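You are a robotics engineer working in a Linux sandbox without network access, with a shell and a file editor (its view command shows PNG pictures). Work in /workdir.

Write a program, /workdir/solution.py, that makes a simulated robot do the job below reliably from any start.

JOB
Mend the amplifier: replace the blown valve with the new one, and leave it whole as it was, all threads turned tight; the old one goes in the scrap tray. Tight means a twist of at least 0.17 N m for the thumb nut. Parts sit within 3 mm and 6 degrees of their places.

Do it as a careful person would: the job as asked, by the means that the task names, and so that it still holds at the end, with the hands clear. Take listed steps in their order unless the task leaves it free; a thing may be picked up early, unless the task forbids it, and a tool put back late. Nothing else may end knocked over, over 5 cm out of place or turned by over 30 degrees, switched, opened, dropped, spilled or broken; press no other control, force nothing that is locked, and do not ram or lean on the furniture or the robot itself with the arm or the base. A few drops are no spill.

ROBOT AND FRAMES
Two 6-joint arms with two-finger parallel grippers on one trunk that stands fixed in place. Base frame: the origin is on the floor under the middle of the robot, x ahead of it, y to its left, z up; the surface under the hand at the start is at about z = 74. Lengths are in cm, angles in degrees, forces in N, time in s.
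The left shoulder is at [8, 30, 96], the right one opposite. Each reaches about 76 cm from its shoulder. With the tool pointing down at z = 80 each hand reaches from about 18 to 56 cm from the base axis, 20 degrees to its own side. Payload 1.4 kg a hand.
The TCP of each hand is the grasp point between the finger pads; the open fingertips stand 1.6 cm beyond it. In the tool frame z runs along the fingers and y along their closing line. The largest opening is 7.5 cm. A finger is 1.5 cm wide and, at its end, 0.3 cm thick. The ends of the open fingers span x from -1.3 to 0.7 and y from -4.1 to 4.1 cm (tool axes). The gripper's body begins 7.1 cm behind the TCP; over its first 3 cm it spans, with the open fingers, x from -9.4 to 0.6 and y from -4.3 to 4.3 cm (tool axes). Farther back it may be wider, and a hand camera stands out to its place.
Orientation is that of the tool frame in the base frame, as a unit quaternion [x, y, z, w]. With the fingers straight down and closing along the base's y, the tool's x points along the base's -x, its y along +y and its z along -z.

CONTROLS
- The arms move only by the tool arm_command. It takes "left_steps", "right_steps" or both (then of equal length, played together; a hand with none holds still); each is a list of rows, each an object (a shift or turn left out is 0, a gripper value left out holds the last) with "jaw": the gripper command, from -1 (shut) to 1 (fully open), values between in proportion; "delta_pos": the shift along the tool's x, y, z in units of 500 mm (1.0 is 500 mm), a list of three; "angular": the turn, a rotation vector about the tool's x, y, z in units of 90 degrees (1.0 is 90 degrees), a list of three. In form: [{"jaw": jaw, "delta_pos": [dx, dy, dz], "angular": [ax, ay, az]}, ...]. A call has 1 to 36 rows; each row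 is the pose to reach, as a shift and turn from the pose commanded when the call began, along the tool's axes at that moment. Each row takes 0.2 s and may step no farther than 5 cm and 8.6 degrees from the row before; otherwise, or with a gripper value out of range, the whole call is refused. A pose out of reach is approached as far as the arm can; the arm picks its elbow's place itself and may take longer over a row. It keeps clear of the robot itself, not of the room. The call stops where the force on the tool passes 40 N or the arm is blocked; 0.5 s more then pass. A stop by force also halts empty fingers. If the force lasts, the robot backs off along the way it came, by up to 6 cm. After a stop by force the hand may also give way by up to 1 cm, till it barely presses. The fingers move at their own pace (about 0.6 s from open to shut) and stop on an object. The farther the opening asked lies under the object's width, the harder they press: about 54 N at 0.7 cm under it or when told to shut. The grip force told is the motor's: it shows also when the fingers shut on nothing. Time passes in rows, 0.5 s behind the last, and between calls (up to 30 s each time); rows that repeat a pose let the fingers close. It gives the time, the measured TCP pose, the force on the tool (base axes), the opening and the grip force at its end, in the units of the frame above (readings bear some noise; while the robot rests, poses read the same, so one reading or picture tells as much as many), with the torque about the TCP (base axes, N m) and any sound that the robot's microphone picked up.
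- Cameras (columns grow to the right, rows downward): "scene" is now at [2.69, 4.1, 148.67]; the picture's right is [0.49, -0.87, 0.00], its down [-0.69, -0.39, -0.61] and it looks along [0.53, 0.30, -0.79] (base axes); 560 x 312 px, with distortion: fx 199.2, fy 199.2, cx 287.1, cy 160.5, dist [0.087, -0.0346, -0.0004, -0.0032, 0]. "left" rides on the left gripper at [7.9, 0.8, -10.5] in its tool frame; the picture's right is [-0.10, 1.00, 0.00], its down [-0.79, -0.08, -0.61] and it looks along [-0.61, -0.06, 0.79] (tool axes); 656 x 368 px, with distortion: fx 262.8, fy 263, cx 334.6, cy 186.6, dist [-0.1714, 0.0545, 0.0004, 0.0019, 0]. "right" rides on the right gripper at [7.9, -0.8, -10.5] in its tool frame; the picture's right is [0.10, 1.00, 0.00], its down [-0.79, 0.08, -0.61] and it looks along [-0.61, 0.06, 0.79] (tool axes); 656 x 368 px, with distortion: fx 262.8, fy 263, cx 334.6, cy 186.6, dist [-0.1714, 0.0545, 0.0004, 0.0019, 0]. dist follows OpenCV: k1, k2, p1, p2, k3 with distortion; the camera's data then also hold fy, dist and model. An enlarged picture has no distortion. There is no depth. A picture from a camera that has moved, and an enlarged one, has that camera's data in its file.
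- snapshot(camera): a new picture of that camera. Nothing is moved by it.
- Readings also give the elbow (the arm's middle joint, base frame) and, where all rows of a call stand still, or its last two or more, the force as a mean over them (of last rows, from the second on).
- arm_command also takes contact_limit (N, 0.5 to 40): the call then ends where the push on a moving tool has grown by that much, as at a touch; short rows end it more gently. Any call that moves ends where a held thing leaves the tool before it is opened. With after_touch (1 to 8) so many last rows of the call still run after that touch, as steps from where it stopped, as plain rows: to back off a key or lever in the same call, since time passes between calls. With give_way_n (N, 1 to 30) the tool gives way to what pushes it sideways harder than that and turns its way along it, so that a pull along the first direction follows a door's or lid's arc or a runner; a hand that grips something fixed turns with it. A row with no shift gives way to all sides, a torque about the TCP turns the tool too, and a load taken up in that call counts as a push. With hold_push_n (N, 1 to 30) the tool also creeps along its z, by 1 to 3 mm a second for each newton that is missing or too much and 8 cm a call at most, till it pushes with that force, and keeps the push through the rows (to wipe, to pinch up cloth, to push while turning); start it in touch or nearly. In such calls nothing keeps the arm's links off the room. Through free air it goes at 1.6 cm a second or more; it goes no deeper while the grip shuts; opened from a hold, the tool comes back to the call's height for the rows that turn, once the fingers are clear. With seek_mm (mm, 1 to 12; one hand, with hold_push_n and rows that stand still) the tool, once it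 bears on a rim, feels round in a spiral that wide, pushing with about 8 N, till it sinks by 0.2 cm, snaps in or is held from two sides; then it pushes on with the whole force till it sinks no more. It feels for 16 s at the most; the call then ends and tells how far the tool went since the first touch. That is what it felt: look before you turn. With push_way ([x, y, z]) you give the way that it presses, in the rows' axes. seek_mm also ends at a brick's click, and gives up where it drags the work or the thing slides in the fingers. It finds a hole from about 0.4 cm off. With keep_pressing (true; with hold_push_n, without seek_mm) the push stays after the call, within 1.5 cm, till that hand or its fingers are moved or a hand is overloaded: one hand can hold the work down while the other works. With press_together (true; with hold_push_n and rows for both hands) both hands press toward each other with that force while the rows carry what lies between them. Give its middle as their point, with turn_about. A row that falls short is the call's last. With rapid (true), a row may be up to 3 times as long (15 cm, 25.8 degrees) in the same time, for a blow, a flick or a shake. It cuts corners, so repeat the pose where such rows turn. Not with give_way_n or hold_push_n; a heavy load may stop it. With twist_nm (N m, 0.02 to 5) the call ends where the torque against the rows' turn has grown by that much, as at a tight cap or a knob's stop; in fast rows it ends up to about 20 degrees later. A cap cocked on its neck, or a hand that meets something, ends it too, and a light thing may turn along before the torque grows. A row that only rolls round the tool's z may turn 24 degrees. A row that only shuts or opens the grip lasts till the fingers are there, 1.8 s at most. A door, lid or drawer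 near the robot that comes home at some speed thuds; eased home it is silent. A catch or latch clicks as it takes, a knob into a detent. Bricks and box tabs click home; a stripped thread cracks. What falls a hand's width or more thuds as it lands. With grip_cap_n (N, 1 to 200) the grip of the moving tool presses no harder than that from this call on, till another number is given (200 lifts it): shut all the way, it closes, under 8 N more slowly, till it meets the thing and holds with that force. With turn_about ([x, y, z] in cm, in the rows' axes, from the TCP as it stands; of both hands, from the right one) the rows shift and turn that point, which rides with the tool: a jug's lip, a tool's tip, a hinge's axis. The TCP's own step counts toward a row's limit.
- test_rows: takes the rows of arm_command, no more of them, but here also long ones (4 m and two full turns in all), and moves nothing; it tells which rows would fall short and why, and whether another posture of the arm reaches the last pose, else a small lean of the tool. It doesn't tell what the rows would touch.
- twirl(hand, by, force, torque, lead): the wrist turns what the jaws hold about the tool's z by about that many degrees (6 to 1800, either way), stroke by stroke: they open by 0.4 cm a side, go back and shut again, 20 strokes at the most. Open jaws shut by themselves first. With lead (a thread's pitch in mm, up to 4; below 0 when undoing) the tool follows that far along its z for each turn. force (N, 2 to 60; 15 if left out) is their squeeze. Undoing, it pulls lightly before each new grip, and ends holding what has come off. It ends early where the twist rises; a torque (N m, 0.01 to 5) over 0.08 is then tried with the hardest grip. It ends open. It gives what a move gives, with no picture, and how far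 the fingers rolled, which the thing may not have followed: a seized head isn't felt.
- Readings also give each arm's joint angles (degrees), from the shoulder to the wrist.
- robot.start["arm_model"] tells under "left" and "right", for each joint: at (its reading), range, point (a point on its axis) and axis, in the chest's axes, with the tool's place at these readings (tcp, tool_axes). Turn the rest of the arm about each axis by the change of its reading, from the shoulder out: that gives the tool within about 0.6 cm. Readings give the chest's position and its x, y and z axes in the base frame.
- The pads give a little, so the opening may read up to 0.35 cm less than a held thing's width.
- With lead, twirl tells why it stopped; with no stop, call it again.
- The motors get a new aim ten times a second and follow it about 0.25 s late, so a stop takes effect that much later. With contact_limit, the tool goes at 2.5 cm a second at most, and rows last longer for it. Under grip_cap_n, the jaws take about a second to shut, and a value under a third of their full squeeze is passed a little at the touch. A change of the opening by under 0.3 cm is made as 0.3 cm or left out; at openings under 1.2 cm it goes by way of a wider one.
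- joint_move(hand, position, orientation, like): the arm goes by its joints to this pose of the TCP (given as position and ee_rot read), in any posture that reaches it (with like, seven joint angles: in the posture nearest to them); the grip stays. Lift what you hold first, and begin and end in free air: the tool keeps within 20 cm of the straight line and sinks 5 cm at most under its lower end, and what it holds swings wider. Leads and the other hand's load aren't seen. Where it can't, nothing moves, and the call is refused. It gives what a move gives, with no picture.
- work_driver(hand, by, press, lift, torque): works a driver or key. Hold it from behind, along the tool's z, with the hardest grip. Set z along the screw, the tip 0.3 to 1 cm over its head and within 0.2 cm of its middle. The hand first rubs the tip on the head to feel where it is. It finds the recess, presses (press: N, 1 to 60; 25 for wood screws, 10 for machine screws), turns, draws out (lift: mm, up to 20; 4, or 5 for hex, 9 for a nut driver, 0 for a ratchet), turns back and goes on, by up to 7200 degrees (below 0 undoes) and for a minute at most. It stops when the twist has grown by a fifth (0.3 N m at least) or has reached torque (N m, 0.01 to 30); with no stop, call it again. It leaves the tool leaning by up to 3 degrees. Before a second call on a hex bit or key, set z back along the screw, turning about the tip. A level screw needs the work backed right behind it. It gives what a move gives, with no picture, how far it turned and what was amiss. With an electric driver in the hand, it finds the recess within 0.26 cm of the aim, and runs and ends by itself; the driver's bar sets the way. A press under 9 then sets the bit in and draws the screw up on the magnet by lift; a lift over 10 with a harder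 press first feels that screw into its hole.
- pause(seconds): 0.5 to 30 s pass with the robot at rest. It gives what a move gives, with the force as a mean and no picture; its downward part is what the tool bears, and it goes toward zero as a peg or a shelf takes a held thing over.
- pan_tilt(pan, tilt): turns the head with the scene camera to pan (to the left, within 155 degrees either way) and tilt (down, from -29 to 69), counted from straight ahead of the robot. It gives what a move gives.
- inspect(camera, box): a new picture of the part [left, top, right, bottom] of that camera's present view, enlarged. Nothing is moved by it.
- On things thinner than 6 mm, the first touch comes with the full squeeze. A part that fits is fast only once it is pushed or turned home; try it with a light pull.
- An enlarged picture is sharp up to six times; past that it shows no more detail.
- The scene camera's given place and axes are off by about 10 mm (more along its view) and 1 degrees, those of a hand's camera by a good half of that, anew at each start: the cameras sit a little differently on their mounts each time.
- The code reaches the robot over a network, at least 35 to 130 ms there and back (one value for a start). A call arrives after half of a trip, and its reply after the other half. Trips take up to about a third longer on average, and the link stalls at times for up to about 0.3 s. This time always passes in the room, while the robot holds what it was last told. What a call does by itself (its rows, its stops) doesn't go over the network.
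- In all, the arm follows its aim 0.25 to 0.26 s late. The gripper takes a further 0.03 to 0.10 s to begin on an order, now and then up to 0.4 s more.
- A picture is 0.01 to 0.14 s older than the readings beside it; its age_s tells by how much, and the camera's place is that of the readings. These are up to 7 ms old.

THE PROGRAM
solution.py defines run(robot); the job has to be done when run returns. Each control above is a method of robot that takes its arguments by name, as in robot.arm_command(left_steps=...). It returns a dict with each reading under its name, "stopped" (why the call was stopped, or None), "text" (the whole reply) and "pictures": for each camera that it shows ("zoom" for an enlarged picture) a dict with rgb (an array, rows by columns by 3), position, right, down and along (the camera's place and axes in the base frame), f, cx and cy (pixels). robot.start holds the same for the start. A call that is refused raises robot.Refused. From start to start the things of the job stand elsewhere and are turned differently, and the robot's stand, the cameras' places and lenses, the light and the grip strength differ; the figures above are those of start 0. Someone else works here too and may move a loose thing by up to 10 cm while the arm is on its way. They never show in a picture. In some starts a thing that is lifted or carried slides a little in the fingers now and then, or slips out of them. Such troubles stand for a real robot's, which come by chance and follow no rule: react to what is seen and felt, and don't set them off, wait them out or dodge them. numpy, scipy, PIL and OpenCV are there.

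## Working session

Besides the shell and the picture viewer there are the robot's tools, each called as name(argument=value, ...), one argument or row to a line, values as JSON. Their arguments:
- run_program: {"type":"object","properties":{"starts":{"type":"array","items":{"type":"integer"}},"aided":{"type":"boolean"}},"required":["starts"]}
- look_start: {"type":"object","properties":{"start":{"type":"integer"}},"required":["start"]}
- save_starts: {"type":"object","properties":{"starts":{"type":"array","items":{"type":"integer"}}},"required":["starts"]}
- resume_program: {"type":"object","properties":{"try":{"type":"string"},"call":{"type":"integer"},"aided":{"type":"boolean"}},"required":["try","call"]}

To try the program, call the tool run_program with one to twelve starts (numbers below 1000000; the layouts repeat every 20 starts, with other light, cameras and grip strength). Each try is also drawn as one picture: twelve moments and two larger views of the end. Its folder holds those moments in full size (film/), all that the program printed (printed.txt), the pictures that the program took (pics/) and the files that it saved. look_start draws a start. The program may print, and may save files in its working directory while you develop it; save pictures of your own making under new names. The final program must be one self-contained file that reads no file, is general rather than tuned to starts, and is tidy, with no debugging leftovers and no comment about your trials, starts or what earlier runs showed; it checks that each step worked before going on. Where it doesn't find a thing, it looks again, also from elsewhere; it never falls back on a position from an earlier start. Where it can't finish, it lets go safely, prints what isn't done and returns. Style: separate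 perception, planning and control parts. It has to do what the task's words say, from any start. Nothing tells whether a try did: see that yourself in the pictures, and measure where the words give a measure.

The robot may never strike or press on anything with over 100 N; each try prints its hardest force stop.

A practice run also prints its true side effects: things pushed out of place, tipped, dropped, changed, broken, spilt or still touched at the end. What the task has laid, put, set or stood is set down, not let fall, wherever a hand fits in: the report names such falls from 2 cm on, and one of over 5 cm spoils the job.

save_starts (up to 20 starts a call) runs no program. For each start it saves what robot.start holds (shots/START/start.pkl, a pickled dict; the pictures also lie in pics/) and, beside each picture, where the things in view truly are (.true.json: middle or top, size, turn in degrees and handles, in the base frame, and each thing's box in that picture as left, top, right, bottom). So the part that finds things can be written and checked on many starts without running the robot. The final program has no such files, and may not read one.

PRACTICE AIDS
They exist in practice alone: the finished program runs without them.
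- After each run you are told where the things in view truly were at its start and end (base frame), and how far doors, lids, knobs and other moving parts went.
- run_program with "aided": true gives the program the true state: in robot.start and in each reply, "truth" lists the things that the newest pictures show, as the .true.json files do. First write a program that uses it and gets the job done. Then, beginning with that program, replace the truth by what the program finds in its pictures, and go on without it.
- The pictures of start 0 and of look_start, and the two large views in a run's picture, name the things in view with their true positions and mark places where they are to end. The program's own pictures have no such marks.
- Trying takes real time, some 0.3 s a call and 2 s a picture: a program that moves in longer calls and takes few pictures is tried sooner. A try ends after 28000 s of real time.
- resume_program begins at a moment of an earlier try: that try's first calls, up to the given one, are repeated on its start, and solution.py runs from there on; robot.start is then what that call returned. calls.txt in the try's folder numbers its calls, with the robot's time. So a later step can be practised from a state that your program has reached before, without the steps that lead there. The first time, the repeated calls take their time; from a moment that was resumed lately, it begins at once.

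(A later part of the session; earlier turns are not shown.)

```bash
cd /workdir; cat dev/p4_calib.py dev/p5_control.py dev/hooks.py
```

```text
# =============================================================================
# Perception: what the readings get wrong, learned from pictures of the amplifier
# =============================================================================

class Calibration:
    """A Kalman filter over the arms' and the head camera's errors and the amplifier's place.

    Each arm has fixed joint offsets, joint slack that changes as it moves, and a small
    shift of its base. The hand cameras' mounts are measured against the fingers.
    """

    OFFSET = {"left": slice(0, 6), "right": slice(15, 21)}
    SLACK = {"left": slice(6, 12), "right": slice(21, 27)}
    BASE = {"left": slice(12, 15), "right": slice(27, 30)}
    HEAD, AMPLIFIER, SIZE = slice(30, 36), slice(36, 40), 40
    SLACK_SIGMA = np.radians([0.12, 0.15, 0.15, 0.25, 0.25, 0.25])

    def __init__(self):
        sigma = np.zeros(self.SIZE)
        for hand in HANDS:
            sigma[self.OFFSET[hand]] = np.radians([1.0, 1.3, 1.3, 2.2, 2.2, 2.2])
            sigma[self.SLACK[hand]] = self.SLACK_SIGMA
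            sigma[self.BASE[hand]] = 0.35
        sigma[self.HEAD] = np.r_[0.6, 0.6, 1.2, np.radians([0.7] * 3)]
        self.state, self.covariance = np.zeros(self.SIZE), np.diag(sigma ** 2)
        self.mount = dict(CAMERA_MOUNT)
        self.amplifier = None

    def place_amplifier(self, pose, distance=2.0, angle=4.0):
        self.amplifier = level(pose, TABLE)
        self.covariance[self.AMPLIFIER, :] = self.covariance[:, self.AMPLIFIER] = 0
        self.loosen_amplifier(distance, angle, 0.15)

    def loosen_amplifier(self, distance, angle, height=0.0):
        sigma = np.array([distance, distance, height, np.radians(angle)])
        self.covariance[self.AMPLIFIER, self.AMPLIFIER] += np.diag(sigma ** 2)

    def arm_moved(self, hand, travel):
        """The slack is forgotten as the joints turn by `travel` degrees."""
        slack, kept = self.SLACK[hand], np.exp(-0.1 - np.abs(travel) / 15)
        self.state[slack] *= kept
        self.covariance[slack, :] *= kept[:, None]
        self.covariance[:, slack] *= kept
        self.covariance[slack, slack] += np.diag((1 - kept ** 2) * self.SLACK_SIGMA ** 2)

    def joint_errors(self, hand):
        return np.degrees(self.state[self.OFFSET[hand]] + self.state[self.SLACK[hand]])

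    def true_tool(self, hand, read, joints):
        true = arm_frames(hand, joints + self.joint_errors(hand))[-1]
        return shift(self.state[self.BASE[hand]]) @ true @ inverse(arm_frames(hand, joints)[-1]) @ read

    def joints_for(self, hand, tool):
        """What the joints read when the tool truly stands at this pose."""
        return solve_arm(hand, shift(-self.state[self.BASE[hand]]) @ tool)[0] - self.joint_errors(hand)

    def margin(self, hand, tool):
        joints, stretch = solve_arm(hand, shift(-self.state[self.BASE[hand]]) @ tool)
        both = np.array([joints, joints - self.joint_errors(hand)])
        return min((both - JOINT_RANGE[:, 0]).min(), (JOINT_RANGE[:, 1] - both).min(), 8 * stretch)

    def true_camera(self, camera, reported, joints):
        if camera == "scene":
            return reported @ from_twist(self.state[self.HEAD])
        return self.true_tool(camera, reported @ inverse(CAMERA_MOUNT[camera]), joints) @ self.mount[camera]

    def camera_jacobian(self, view):
        jacobian = np.zeros((6, self.SIZE))
        if view.camera == "scene":
            jacobian[:, self.HEAD] = adjoint(view.pose)
        else:
            twists = joint_twists(view.camera, view.joints + self.joint_errors(view.camera))
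            jacobian[:, self.OFFSET[view.camera]] = jacobian[:, self.SLACK[view.camera]] = twists
            jacobian[:3, self.BASE[view.camera]] = np.eye(3)
        return jacobian

    def amplifier_jacobian(self, view):
        """How the amplifier seems to move, for this view, with each error."""
        jacobian = -self.camera_jacobian(view)
        jacobian[:, self.AMPLIFIER] = adjoint(self.amplifier)[:, [0, 1, 2, 5]]
        return jacobian

    def camera_doubt(self, view):
        jacobian = self.camera_jacobian(view)
        return jacobian @ self.covariance @ jacobian.T + spread(view.pose, 0.02, 0.1)

    def amplifier_doubt(self, view):
        jacobian = self.amplifier_jacobian(view)
        return jacobian @ self.covariance @ jacobian.T + spread(view.pose, 0.02, 0.1)

    def surprise(self, view, fit):
        """The amplifier's seen displacement, its noise, and their ratio."""
        seen = adjoint(self.amplifier) @ to_twist(inverse(self.amplifier) @ fit.pose)
        noise = fit.covariance + spread(fit.pose @ shift(0, 0, 10), 0.015, 0.1)
        return seen, noise, np.sqrt(seen @ np.linalg.solve(self.amplifier_doubt(view) + noise, seen))

    def learn(self, view, fit):
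        seen, noise, _ = self.surprise(view, fit)
        jacobian = self.amplifier_jacobian(view)
        gain = self.covariance @ jacobian.T @ np.linalg.inv(jacobian @ self.covariance @ jacobian.T + noise)
        self.state += gain @ seen
        keep = np.eye(self.SIZE) - gain @ jacobian
        self.covariance = keep @ self.covariance @ keep.T + gain @ noise @ gain.T
        *moved, turned = self.state[self.AMPLIFIER]
        self.amplifier = self.amplifier @ shift(moved) @ turn_z(np.degrees(turned))
        self.state[self.AMPLIFIER] = 0


# =============================================================================
# Control: the robot's calls, and moves to true poses
# =============================================================================

class Trouble(Exception):
    """A step did not work."""


class Rig:
    """The robot, its latest readings and its cameras."""

    def __init__(self, robot):
        self.robot, self.readings = robot, dict(robot.start)
        self.lenses = dict(robot.start["pictures"])
        self.calibration = Calibration()
        self.arms = {hand: Arm(self, hand) for hand in HANDS}

    def call(self, name, **arguments):
        before = {hand: arm.joints for hand, arm in self.arms.items()}
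        try:
            reply = getattr(self.robot, name)(**arguments)
        except self.robot.Refused as refusal:
            raise Trouble(f"the robot refused {name}: {refusal}") from refusal
        self.readings.update(reply)
        for hand, arm in self.arms.items():
            if np.abs(arm.joints - before[hand]).max() > 0.15:
                self.calibration.arm_moved(hand, arm.joints - before[hand])
        return reply

    def place_view(self, view):
        view.pose = self.calibration.true_camera(view.camera, view.reported, view.joints)
        return view

    def camera(self, camera):
        if camera == "scene":
            return self.calibration.true_camera(camera, camera_pose(self.lenses[camera]), None)
        return self.arms[camera].pose @ self.calibration.mount[camera]

    def picture(self, camera, points=None, margin=8):
        """A view of the whole field, or enlarged to some base-frame points."""
        lens = self.lenses[camera]
        size = np.array(lens["rgb"].shape[1::-1], float)
        low, high = np.zeros(2), size
        if points is not None:
            local = apply(inverse(self.camera(camera)), points)
            flat = np.clip(local[:, :2] / np.maximum(local[:, 2:], 1), -1.5, 1.5)
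            k1, k2 = lens.get("dist", (0, 0))[:2]
            square = (flat ** 2).sum(1, keepdims=True)
            pixels = lens["f"] * flat * (1 + k1 * square + k2 * square ** 2) + [lens["cx"], lens["cy"]]
            low, high = np.clip(pixels.min(0) - margin, 0, size), np.clip(pixels.max(0) + margin, 0, size)
            half = size * np.clip(((high - low) / size).max(), 1 / 6, 1) / 2
            middle = np.clip((low + high) / 2, half, size - half)
            low, high = middle - half, middle + half
        picture = self.call("inspect", camera=camera, box=[int(v) for v in np.rint(np.r_[low, high])])["pictures"]["zoom"]
        view = View(picture)
        view.camera, view.joints = camera, self.arms[camera].joints if camera in HANDS else None
        return self.place_view(view)

    def face(self, point):
        """Turn the head toward a point."""
        ahead = np.asarray(point) - self.camera("scene")[:3, 3]
        tilt = np.degrees(np.arctan2(-ahead[2], np.hypot(*ahead[:2])))
        self.call("pan_tilt", pan=float(bearing(point)), tilt=float(np.clip(tilt, 20, 68)))
        self.lenses["scene"] = self.call("snapshot", camera="scene")["pictures"]["scene"]


class Arm:
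    """One arm. Poses given to it are true ones; `aim` is what its motors were last told."""

    OPEN = 7.5
    FRICTION = np.array([0.12, 0.25, 0.25, 0.2, 0.2, 0.15])

    def __init__(self, rig, hand):
        self.rig, self.hand = rig, hand
        self.aim = self.read
        self.droop = np.zeros(6)

    def reading(self, name):
        return np.array(self.rig.readings[f"{self.hand}_{name}"], float)

    @property
    def read(self):
        return shift(self.reading("position")) @ turn(Rotation.from_quat(self.reading("ee_rot")).as_rotvec())

    @property
    def joints(self):
        q, side = self.reading("joint angles"), SIDE[self.hand]
        return np.array([-side * q[0], q[1], q[3], q[4], side * (q[5] - 90), -side * q[6]])

    @property
    def pose(self):
        return self.rig.calibration.true_tool(self.hand, self.read, self.joints)

    @property
    def opening(self):
        return float(self.reading("width"))

    @property
    def force(self):
        return self.reading("contact_force")

    def aim_for(self, pose):
        return self.aim_at(self.rig.calibration.joints_for(self.hand, pose) + self.droop)

    def aim_at(self, joints):
        return arm_frames(self.hand, np.clip(joints, JOINT_RANGE[:, 0] + 0.5, JOINT_RANGE[:, 1] - 0.5))[-1]

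    def play(self, aims, opening=None, **options):
        """Send motor poses as rows, with one opening or one for each. Returns why it was stopped."""
        openings = opening if isinstance(opening, list) else [opening] * len(aims)
        for first in range(0, len(aims), 36):
            rows = []
            for aim, width in zip(aims[first:first + 36], openings[first:]):
                twist = to_twist(inverse(self.aim) @ aim)
                rows.append({"delta_pos": (twist[:3] / 50).tolist(), "angular": (twist[3:] * 2 / np.pi).tolist()})
                if width is not None:
                    rows[-1]["jaw"] = float(np.clip(2 * width / self.OPEN - 1, -1, 1))
            reply = self.rig.call("arm_command", **{self.hand + "_steps": rows}, **options)
            stopped = reply["stopped"]
            rebased = stopped or "out of reach" in reply["text"] or "hold_push_n" in options or "give_way_n" in options
            self.aim = self.read if rebased else aim
            if stopped:
                return stopped
        return None

    def follow(self, poses, step=3.5, opening=None, rest=0, **options):
        """Go through true poses on straight lines, at most `step` cm a row."""
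        aims, last = [], self.aim
        for pose in poses:
            goal = self.aim_for(pose)
            twist = to_twist(inverse(last) @ goal)
            distance, angle = gap(last, goal)
            count = max(1, int(np.ceil(max(distance / step, angle / 8.2))))
            aims += [last @ from_twist(twist * (i + 1) / count) for i in range(count)]
            last = goal
        return self.play(aims + aims[-1:] * rest, opening, **options)

    def move(self, pose, **options):
        return self.follow([pose], **options)

    def settle(self, pose, point=(0, 0, 0), distance=0.07, angle=0.5, tries=5):
        """Nudge the joints against their friction till a point of the tool is where `pose` has it."""
        for _ in range(tries):
            now = self.pose
            if np.linalg.norm(apply(now, point) - apply(pose, point)) < distance and gap(now, pose)[1] < angle:
                return True
            calibration = self.rig.calibration
            missing = calibration.joints_for(self.hand, pose) - calibration.joints_for(self.hand, now)
            told = solve_arm(self.hand, self.aim)[0] + 0.9 * missing
            self.droop = np.clip(told - calibration.joints_for(self.hand, pose), -1.5, 1.5)
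            self.play([self.aim_at(told)])
        return False

    def grip(self, opening, rows=1, **options):
        self.play([self.aim] * rows, opening, **options)
        return self.opening


# ---- development hooks ----
import pickle,time,traceback
np.set_printoptions(precision=2,suppress=True,linewidth=170)
LOG=[]; VIEWS=[]
_call=Rig.call
def _logged(self,name,**k):
    r=_call(self,name,**k)
    LOG.append((name,k,{a:b for a,b in r.items() if a!='pictures'}))
    self.ncall=len(LOG)
    if r.get('stopped'): print('   [%d] stopped: %s'%(len(LOG),r['stopped']))
    if 'out of reach' in r.get('text',''): print('   [%d] OUT OF REACH'%len(LOG),[l for l in r['text'].split('\n') if 'out of reach' in l][0][50:200])
    for a in r:
        if 'sound' in a or 'heard' in a or 'microphone' in a: print('   [%d]'%len(LOG),a,r[a])
    return r
Rig.call=_logged
_pic=Rig.picture
def _logpic(self,camera,*a,**k):
    v=_pic(self,camera,*a,**k); v.n=len(LOG)
    VIEWS.append(dict(n=len(LOG),rgb=v.rgb.astype(np.uint8),f=v.f,centre=v.centre,pose=v.pose.copy(),reported=v.reported,camera=camera,joints=v.joints,
        tools={h:a.pose for h,a in self.arms.items()},openings={h:a.opening for h,a in self.arms.items()},amp=self.calibration.amplifier,mount=dict(self.calibration.mount),truth=LOG[-1][2].get('truth')))
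    return v
Rig.picture=_logpic
def tw(T):
    t=to_twist(T); return np.r_[t[:3],np.degrees(t[3:])]
def true(r,name): return [t for t in r.get('truth',[]) if t['name']==name and 'centre' in t]
def dump(): pickle.dump((LOG,VIEWS),open('log.pkl','wb'))
def extra(r): return [l for l in r['text'].split('\n') if not l.startswith(('left_','right_','chest','head','time_s','left joints','right joints'))]
def run(robot):
    try: experiment(robot)
    except Exception: traceback.print_exc(file=__import__('sys').stdout)
    dump()
import base64,copy,zlib
def save_state(g,name,**more):
    d=dict(cal=g.calibration.__dict__,aims={h:a.aim for h,a in g.arms.items()},droops={h:a.droop for h,a in g.arms.items()},more=more,
           lenses={k:{a:(b if a!='rgb' else b.shape) for a,b in v.items()} for k,v in g.lenses.items()})
    open('state_%s.txt'%name,'w').write(base64.b64encode(zlib.compress(pickle.dumps(d))).decode()); print('STATE',name,'at call',len(LOG))
def load_state(robot,text):
    d=pickle.loads(zlib.decompress(base64.b64decode(text)))
    robot.start.setdefault('pictures',{}); g=Rig(robot); g.calibration.__dict__.update(d['cal'])
    g.lenses={k:{a:(b if a!='rgb' else np.zeros(b,np.uint8)) for a,b in v.items()} for k,v in d['lenses'].items()}
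    for h,a in g.arms.items(): a.aim=d['aims'][h]; a.droop=d['droops'][h]
    return g,d['more']
```

```bash
cd /workdir; cat dev/ex.py; cat dev/e9.py
```

```text
def calib_fingers(g,h):
    v=g.picture(h,apply(g.arms[h].pose,[[1,-6,-4],[1,6,-4],[0,0,3]])); v.pose=CAMERA_MOUNT[h]
    F=fit_body([v],np.eye(4),finger_solids(g.arms[h].opening),spread(v.pose,(.4,.4,.7),.4),spacing=4)
    g.calibration.mount[h]=inverse(F.pose)@CAMERA_MOUNT[h]
    print('mount',h,round(F.support,2),tw(inverse(CAMERA_MOUNT[h])@g.calibration.mount[h]))
def placed(solids,T):
    out=[]
    for s in solids:
        if isinstance(s,Hull): out.append(Hull(apply(T,s.corners),s.colour,s.weight,s.bevel,s.creases))
        else: out.append(Cylinder(s.centre[0]+T[0,3],s.centre[1]+T[1,3],s.radius,s.z0+T[2,3],s.z1+T[2,3],s.colour,s.weight))
    return out
CAGED=CHASSIS+placed(CAGE,shift(0,0,DECK))+placed(SHIELD,shift(0,0,DECK))
FULL=CAGED+placed(NUT,shift(STUD_X,0,16))+placed(NUT,shift(-STUD_X,0,16))
def hands(g): return [(a.pose,finger_solids(a.opening)) for a in g.arms.values()]
def look_amp(g,cam,solids,others=()):
    c=g.calibration; v=g.picture(cam,apply(c.amplifier,np.vstack([s.corners for s in solids])))
    c.loosen_amplifier(.02,.05)
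    F=fit_body([v],c.amplifier,solids,c.amplifier_doubt(v)*2+spread(v.pose,.1,.3),hands(g)+list(others))
    if F.support<.6: print('look_amp FAILED',v.n,F.support); return v
    s=c.surprise(v,F)[2]; d=tw(inverse(c.amplifier@shift(0,0,16))@F.pose@shift(0,0,16)); c.learn(v,F)
    print('amp',v.n,cam,'sup %.2f amt %d surprise %.1f'%(F.support,F.amount,s),d)
    return g.place_view(v)
def look_part(g,cam,pose,solids,cov,others=(),name=''):
    v=g.picture(cam,apply(pose,np.vstack([s.corners for s in solids])),margin=20)
    F=fit_body([v],pose,solids,cov,hands(g)+list(others),spacing=5); F.view=v
    print(name,v.n,'sup %.2f amt %d'%(F.support,F.amount),'moved',tw(inverse(pose)@F.pose))
    return F
def begin(robot,h='left'):
    g=Rig(robot); a=g.arms[h]; c=g.calibration
    cage=true(robot.start,'guard cage')[0]; c.place_amplifier(shift(cage['centre'])@turn_z(cage['yaw']),.2,.5)
    a.move(shift(0,0,11)@a.pose); calib_fingers(g,h)
    yaw=cage['yaw']+90
    for p,hd,t in (((0,3,26),0,20),((-3,2,25),-50,30),((3,2,25),40,30)):
        a.move(tool_pose(apply(c.amplifier,p),yaw+hd,t)); look_amp(g,h,FULL)
    print('errors',c.joint_errors(h),c.state[c.BASE[h]])
    return g,a,c,yaw
PINCH=np.array([-0.1,0,0.9])
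def nut_grip(foot,heading,tilt,clear=0.25):
    t=np.radians(tilt); low=max(z*np.cos(t)+x*np.sin(t) for x,z in ((.72,1.37),(-.48,1.55)))
    up=clear+low-(PINCH[2]*np.cos(t)+PINCH[0]*np.sin(t))
    return tool_pose(np.asarray(foot)+[0,0,up],heading,tilt)@shift(-PINCH)
def stroke_range(c,h,foot,tilt):
    h0=bearing(foot-arm_base(h)); hs=h0+np.arange(-130,131,5)
    ok=np.array([min(c.margin(h,nut_grip(foot+[0,0,z],x,tilt)) for z in (0,1.5))>3 for x in hs])
    lab,n=ndimage.label(ok)
    if not n: return None
    k=np.argmax(np.bincount(lab)[1:])+1; r=hs[lab==k]; return r[0],r[-1]
def nuts(g): return [(t['centre'],t['yaw'],t['tilt']) for t in true(g.readings,'thumb nut')]
def st(a): return 't %.1f F %s T %s w %.2f g %.1f'%(a.rig.readings['time_s'],a.force,a.reading('torque'),a.opening,a.reading('gripper_force'))
def polar(h,T):
    p=T[:3,3]-arm_base(h); b=bearing(p); return np.array([np.hypot(*p[:2]),b,p[2]]),turn_z(-b)@shift(-T[:3,3])@T
def arc(h,A,B):
    (pa,ra),(pb,rb)=polar(h,A),polar(h,B); ja,jb=solve_arm(h,A)[0],solve_arm(h,B)[0]
    ra=ra@turn_z(-ja[5]); rb=rb@turn_z(-jb[5]); w=rotation_of(inverse(ra)@rb)
    n=int(max(gap(A,B)[0]/3,abs(ja[5]-jb[5])/7,gap(A,B)[1]/7))+1; out=[]
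    for s in np.arange(1,n+1)/n:
        r,b,z=pa+(pb-pa)*s
        out.append(shift(arm_base(h))@turn_z(b)@shift(r,0,z)@ra@turn(w*s)@turn_z(ja[5]+(jb[5]-ja[5])*s))
    return out
def up(T,z): return shift(0,0,z)@T
def go(a,T,**k):
    P=arc(a.hand,a.pose,T); m=min(a.rig.calibration.margin(a.hand,p) for p in P)
    if m<0: print('   margin',m)
    a.droop*=0
    return a.follow(P,step=4.8,**k)
def tr(g,name): return [(t['centre'],t['yaw'],t['tilt']) for t in true(g.readings,name)]
def err(a,T): return np.r_[a.pose[:3,3]-T[:3,3],np.degrees(rotation_of(a.pose@inverse(T)))]
def strokes(a,foot,lo,hi,tilt,n,z,sign=1):
    A=lambda z,x: a.aim_for(nut_grip(foot+[0,0,z],x,tilt))
    if sign<0: lo,hi=hi,lo
    k=int(np.ceil(abs(hi-lo)/24.5)); xs=np.linspace(lo,hi,k+1); dz=0.1*(hi-lo)/360
    for i in range(n):
        aims=[]; op=[]
        if i: aims+=[A(z,hi)]*2+[A(z,x) for x in xs[::-1][1:]]+[A(z,lo)]; op+=[3.6]*len(aims)
        aims+=[A(z,lo)]*2+[A(z+dz*j/k,x) for j,x in enumerate(xs)][1:]; z+=dz
        op+=[1.5]*(len(aims)-len(op)); a.play(aims,op,rapid=True)
    return z
def seek(a,push=15,mm=5,rows=3):
    way=(a.aim[:3,:3].T@-UP).tolist(); t=a.rig.readings['time_s']; z=a.pose[2,3]
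    a.play([a.aim]*rows,hold_push_n=push,push_way=way,**(dict(seek_mm=mm) if mm else {}))
    print('  seek %.1fs dz %.2f'%(a.rig.readings['time_s']-t,a.pose[2,3]-z),st(a),[l for l in extra(LOG[-1][2]) if 'allow a turn' not in l])
KJ=np.array([80,80,80,10,10,10.])
def push(a,T,point,F,rows=3):
    q=a.rig.calibration.joints_for(a.hand,T)+a.droop; F=np.array(F,float)
    dq=np.degrees(joint_twists(a.hand,q).T@np.r_[F,np.cross(point,F)]/100/KJ); q0=solve_arm(a.hand,a.aim)[0]
    a.play([a.aim_at(q0+(q+dq-q0)*(i+1)/rows) for i in range(rows)]+[a.aim_at(q+dq)]*2)
def dq(a): return a.joints-solve_arm(a.hand,a.aim)[0]
def pecks(a,T,inh,entry,offsets,name,deep=.9,stay=False):
    g=a.rig; c=g.calibration
    for i,(dx,dy) in enumerate(offsets):
        O=c.amplifier@shift(dx,dy,0)@inverse(c.amplifier)
        rel=lambda: (inverse(T(0)@inh)@a.pose@inh)[:3,3]@(T(0)@inh)[:3,:3].T@c.amplifier[:3,:3]-[0,0,entry]
        a.move(O@T(entry+1.5),step=1); a.move(O@T(entry+.3),step=.6,rest=1); p=rel()
        a.move(O@T(entry-deep),step=.3,rest=1); print(' peck',(dx,dy),'pre',p,'end',rel(),'Fz',a.force[2],tr(g,name))
        if stay and rel()[2]<-.3: return True
def experiment(robot):
    g,m=load_state(robot,STATE); h='left'; a=g.arms[h]; c=g.calibration; yaw=m['yaw']
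    V=lambda: [(t['centre'],t['yaw'],t['tilt'],t['foot_top_z']) for t in true(g.readings,'blown valve')]
    def valve(z=0,dx=0,dy=0): return tool_pose(apply(c.amplifier,(dx,dy,11+z)),yaw,20)@shift(-PINCH)
    OLD=valve_solids('brown'); inh=inverse(valve())@c.amplifier@shift(0,0,5.5)
    a.move(valve(3.5)); look_amp(g,h,CHASSIS,[(a.pose@inh,OLD)])
    pecks(a,valve,inh,1.35,[(0,0),(.1,0),(.2,0),(.3,0),(-.15,0),(-.3,0),(0,.15),(0,.3),(0,-.15),(0,-.3),(0,0)],'blown valve',.7)
    tip=apply(c.amplifier,(0,0,5.5))
    for F in (0,3,6,10,15,20,0):
        push(a,valve(),tip,(0,0,-F)); print('push',F,st(a),err(a,valve()),dq(a),V())
    a.move(valve(-2),step=.5,rest=2); print('plain',st(a),err(a,valve()),dq(a),V()); a.move(valve(),step=.5)
    a.grip(4.6); a.move(valve(9)); print(V())
    def fetch(name,solids,guess,grasp,w,lift=19):
        T=guess@grasp; go(a,up(T,lift),opening=w); a.move(up(T,4))
        for z in (4,0):
            v=g.picture(h,apply(guess,np.vstack([s.corners for s in solids])),margin=30)
            F=fit_body([v],guess,solids,c.camera_doubt(v)+spread(guess,(.5,.5,.05),(.1,.1,3 if name in('keeper bar','guard cage') else .01)),hands(g),spacing=5)
            print(name,'sup %.2f'%F.support,tw(inverse(guess)@F.pose),tr(g,name)); guess=F.pose; T=guess@grasp
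            if z: a.move(T,step=1)
        a.settle(T,tries=3); print('grip',a.grip(0,grip_cap_n=40)); inh=inverse(a.pose)@guess; a.move(up(T,lift))
        F=look_part(g,h,a.pose@inh,solids,spread(a.pose@shift(PINCH),(.15,.1,.15),(.5,1,.5)),name='in hand'); return inverse(a.pose)@F.pose
    def mate(name,solids,inh,seat,entry,S,top,F,offs):
        T=lambda z: c.amplifier@seat@shift(0,0,z)@inverse(inh)
        go(a,T(top)); look_amp(g,h,S,[(a.pose@inh,solids)]); a.settle(T(top),tries=2); a.droop*=0
        a.move(T(entry+.6),step=1); look_amp(g,h,S,[(a.pose@inh,solids)]); print('pre',err(a,T(entry+.6)),tr(g,name),c.amplifier[:3,3])
        g.picture(h)
        pecks(a,T,inh,entry,offs,name)
        if not pecks(a,T,inh,entry,[(0,0),(0,.15),(0,-.15),(.15,0),(-.15,0),(0,.3),(0,-.3)],name,stay=True): raise Trouble('no entry')
        a.move(T(-.3),step=.5); print('down',st(a),err(a,T(0)),tr(g,name))
        for f in F: push(a,T(0),(T(0)@inh)[:3,3],(0,0,-f)); print('push',f,st(a),err(a,T(0)),tr(g,name))
        return T
    S=CHASSIS+placed(OLD,shift(0,0,5.5))
    inh=fetch('valve shield',SHIELD,shift(44,32,74),tool_pose((0,0,7.3),0,20)@shift(-PINCH),5.6)
    T=mate('valve shield',SHIELD,inh,shift(0,0,DECK)@turn_z(90),7,S,13,(3,6,10,0),[]); a.grip(5.6); a.move(T(8)); S=CHASSIS+placed(SHIELD,shift(0,0,DECK)); print(tr(g,'valve shield'))
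    save_state(g,'l',yaw=yaw)
    inh=fetch('keeper bar',BAR,shift(36.3,13,74)@turn_z(yaw-90),nut_grip(np.zeros(3),0,15,.1),3.5)
    O=[(.15,0),(.3,0),(-.15,0),(-.3,0),(0,.15),(0,.3),(0,-.15),(0,-.3)]
    T=mate('keeper bar',BAR,inh,shift(0,0,14.2),3.1,S,5,(),O); a.grip(3.5); a.move(T(6)); S=S+placed(BAR,shift(0,0,14.2)); print(tr(g,'keeper bar'))
    save_state(g,'m',yaw=yaw)
    inh=fetch('guard cage',CAGE,shift(52,41,74)@turn_z(-110),tool_pose((0,0,11.9),90,30)@shift(-PINCH),6.3)
    T=mate('guard cage',CAGE,inh,shift(0,0,DECK),1.6,S,13.5,(),O); a.grip(6.3); a.move(T(6)); print(tr(g,'guard cage'))
    save_state(g,'n',yaw=yaw)
    inh=fetch('thumb nut',NUT,shift(38,31,74),nut_grip(np.zeros(3),60,15),3.6)
    T=mate('thumb nut',NUT,inh,shift(-STUD_X,0,16.6)@turn_z(90),.7,CAGED,4,(),O)
    save_state(g,'o',yaw=yaw,inh=inh)
```

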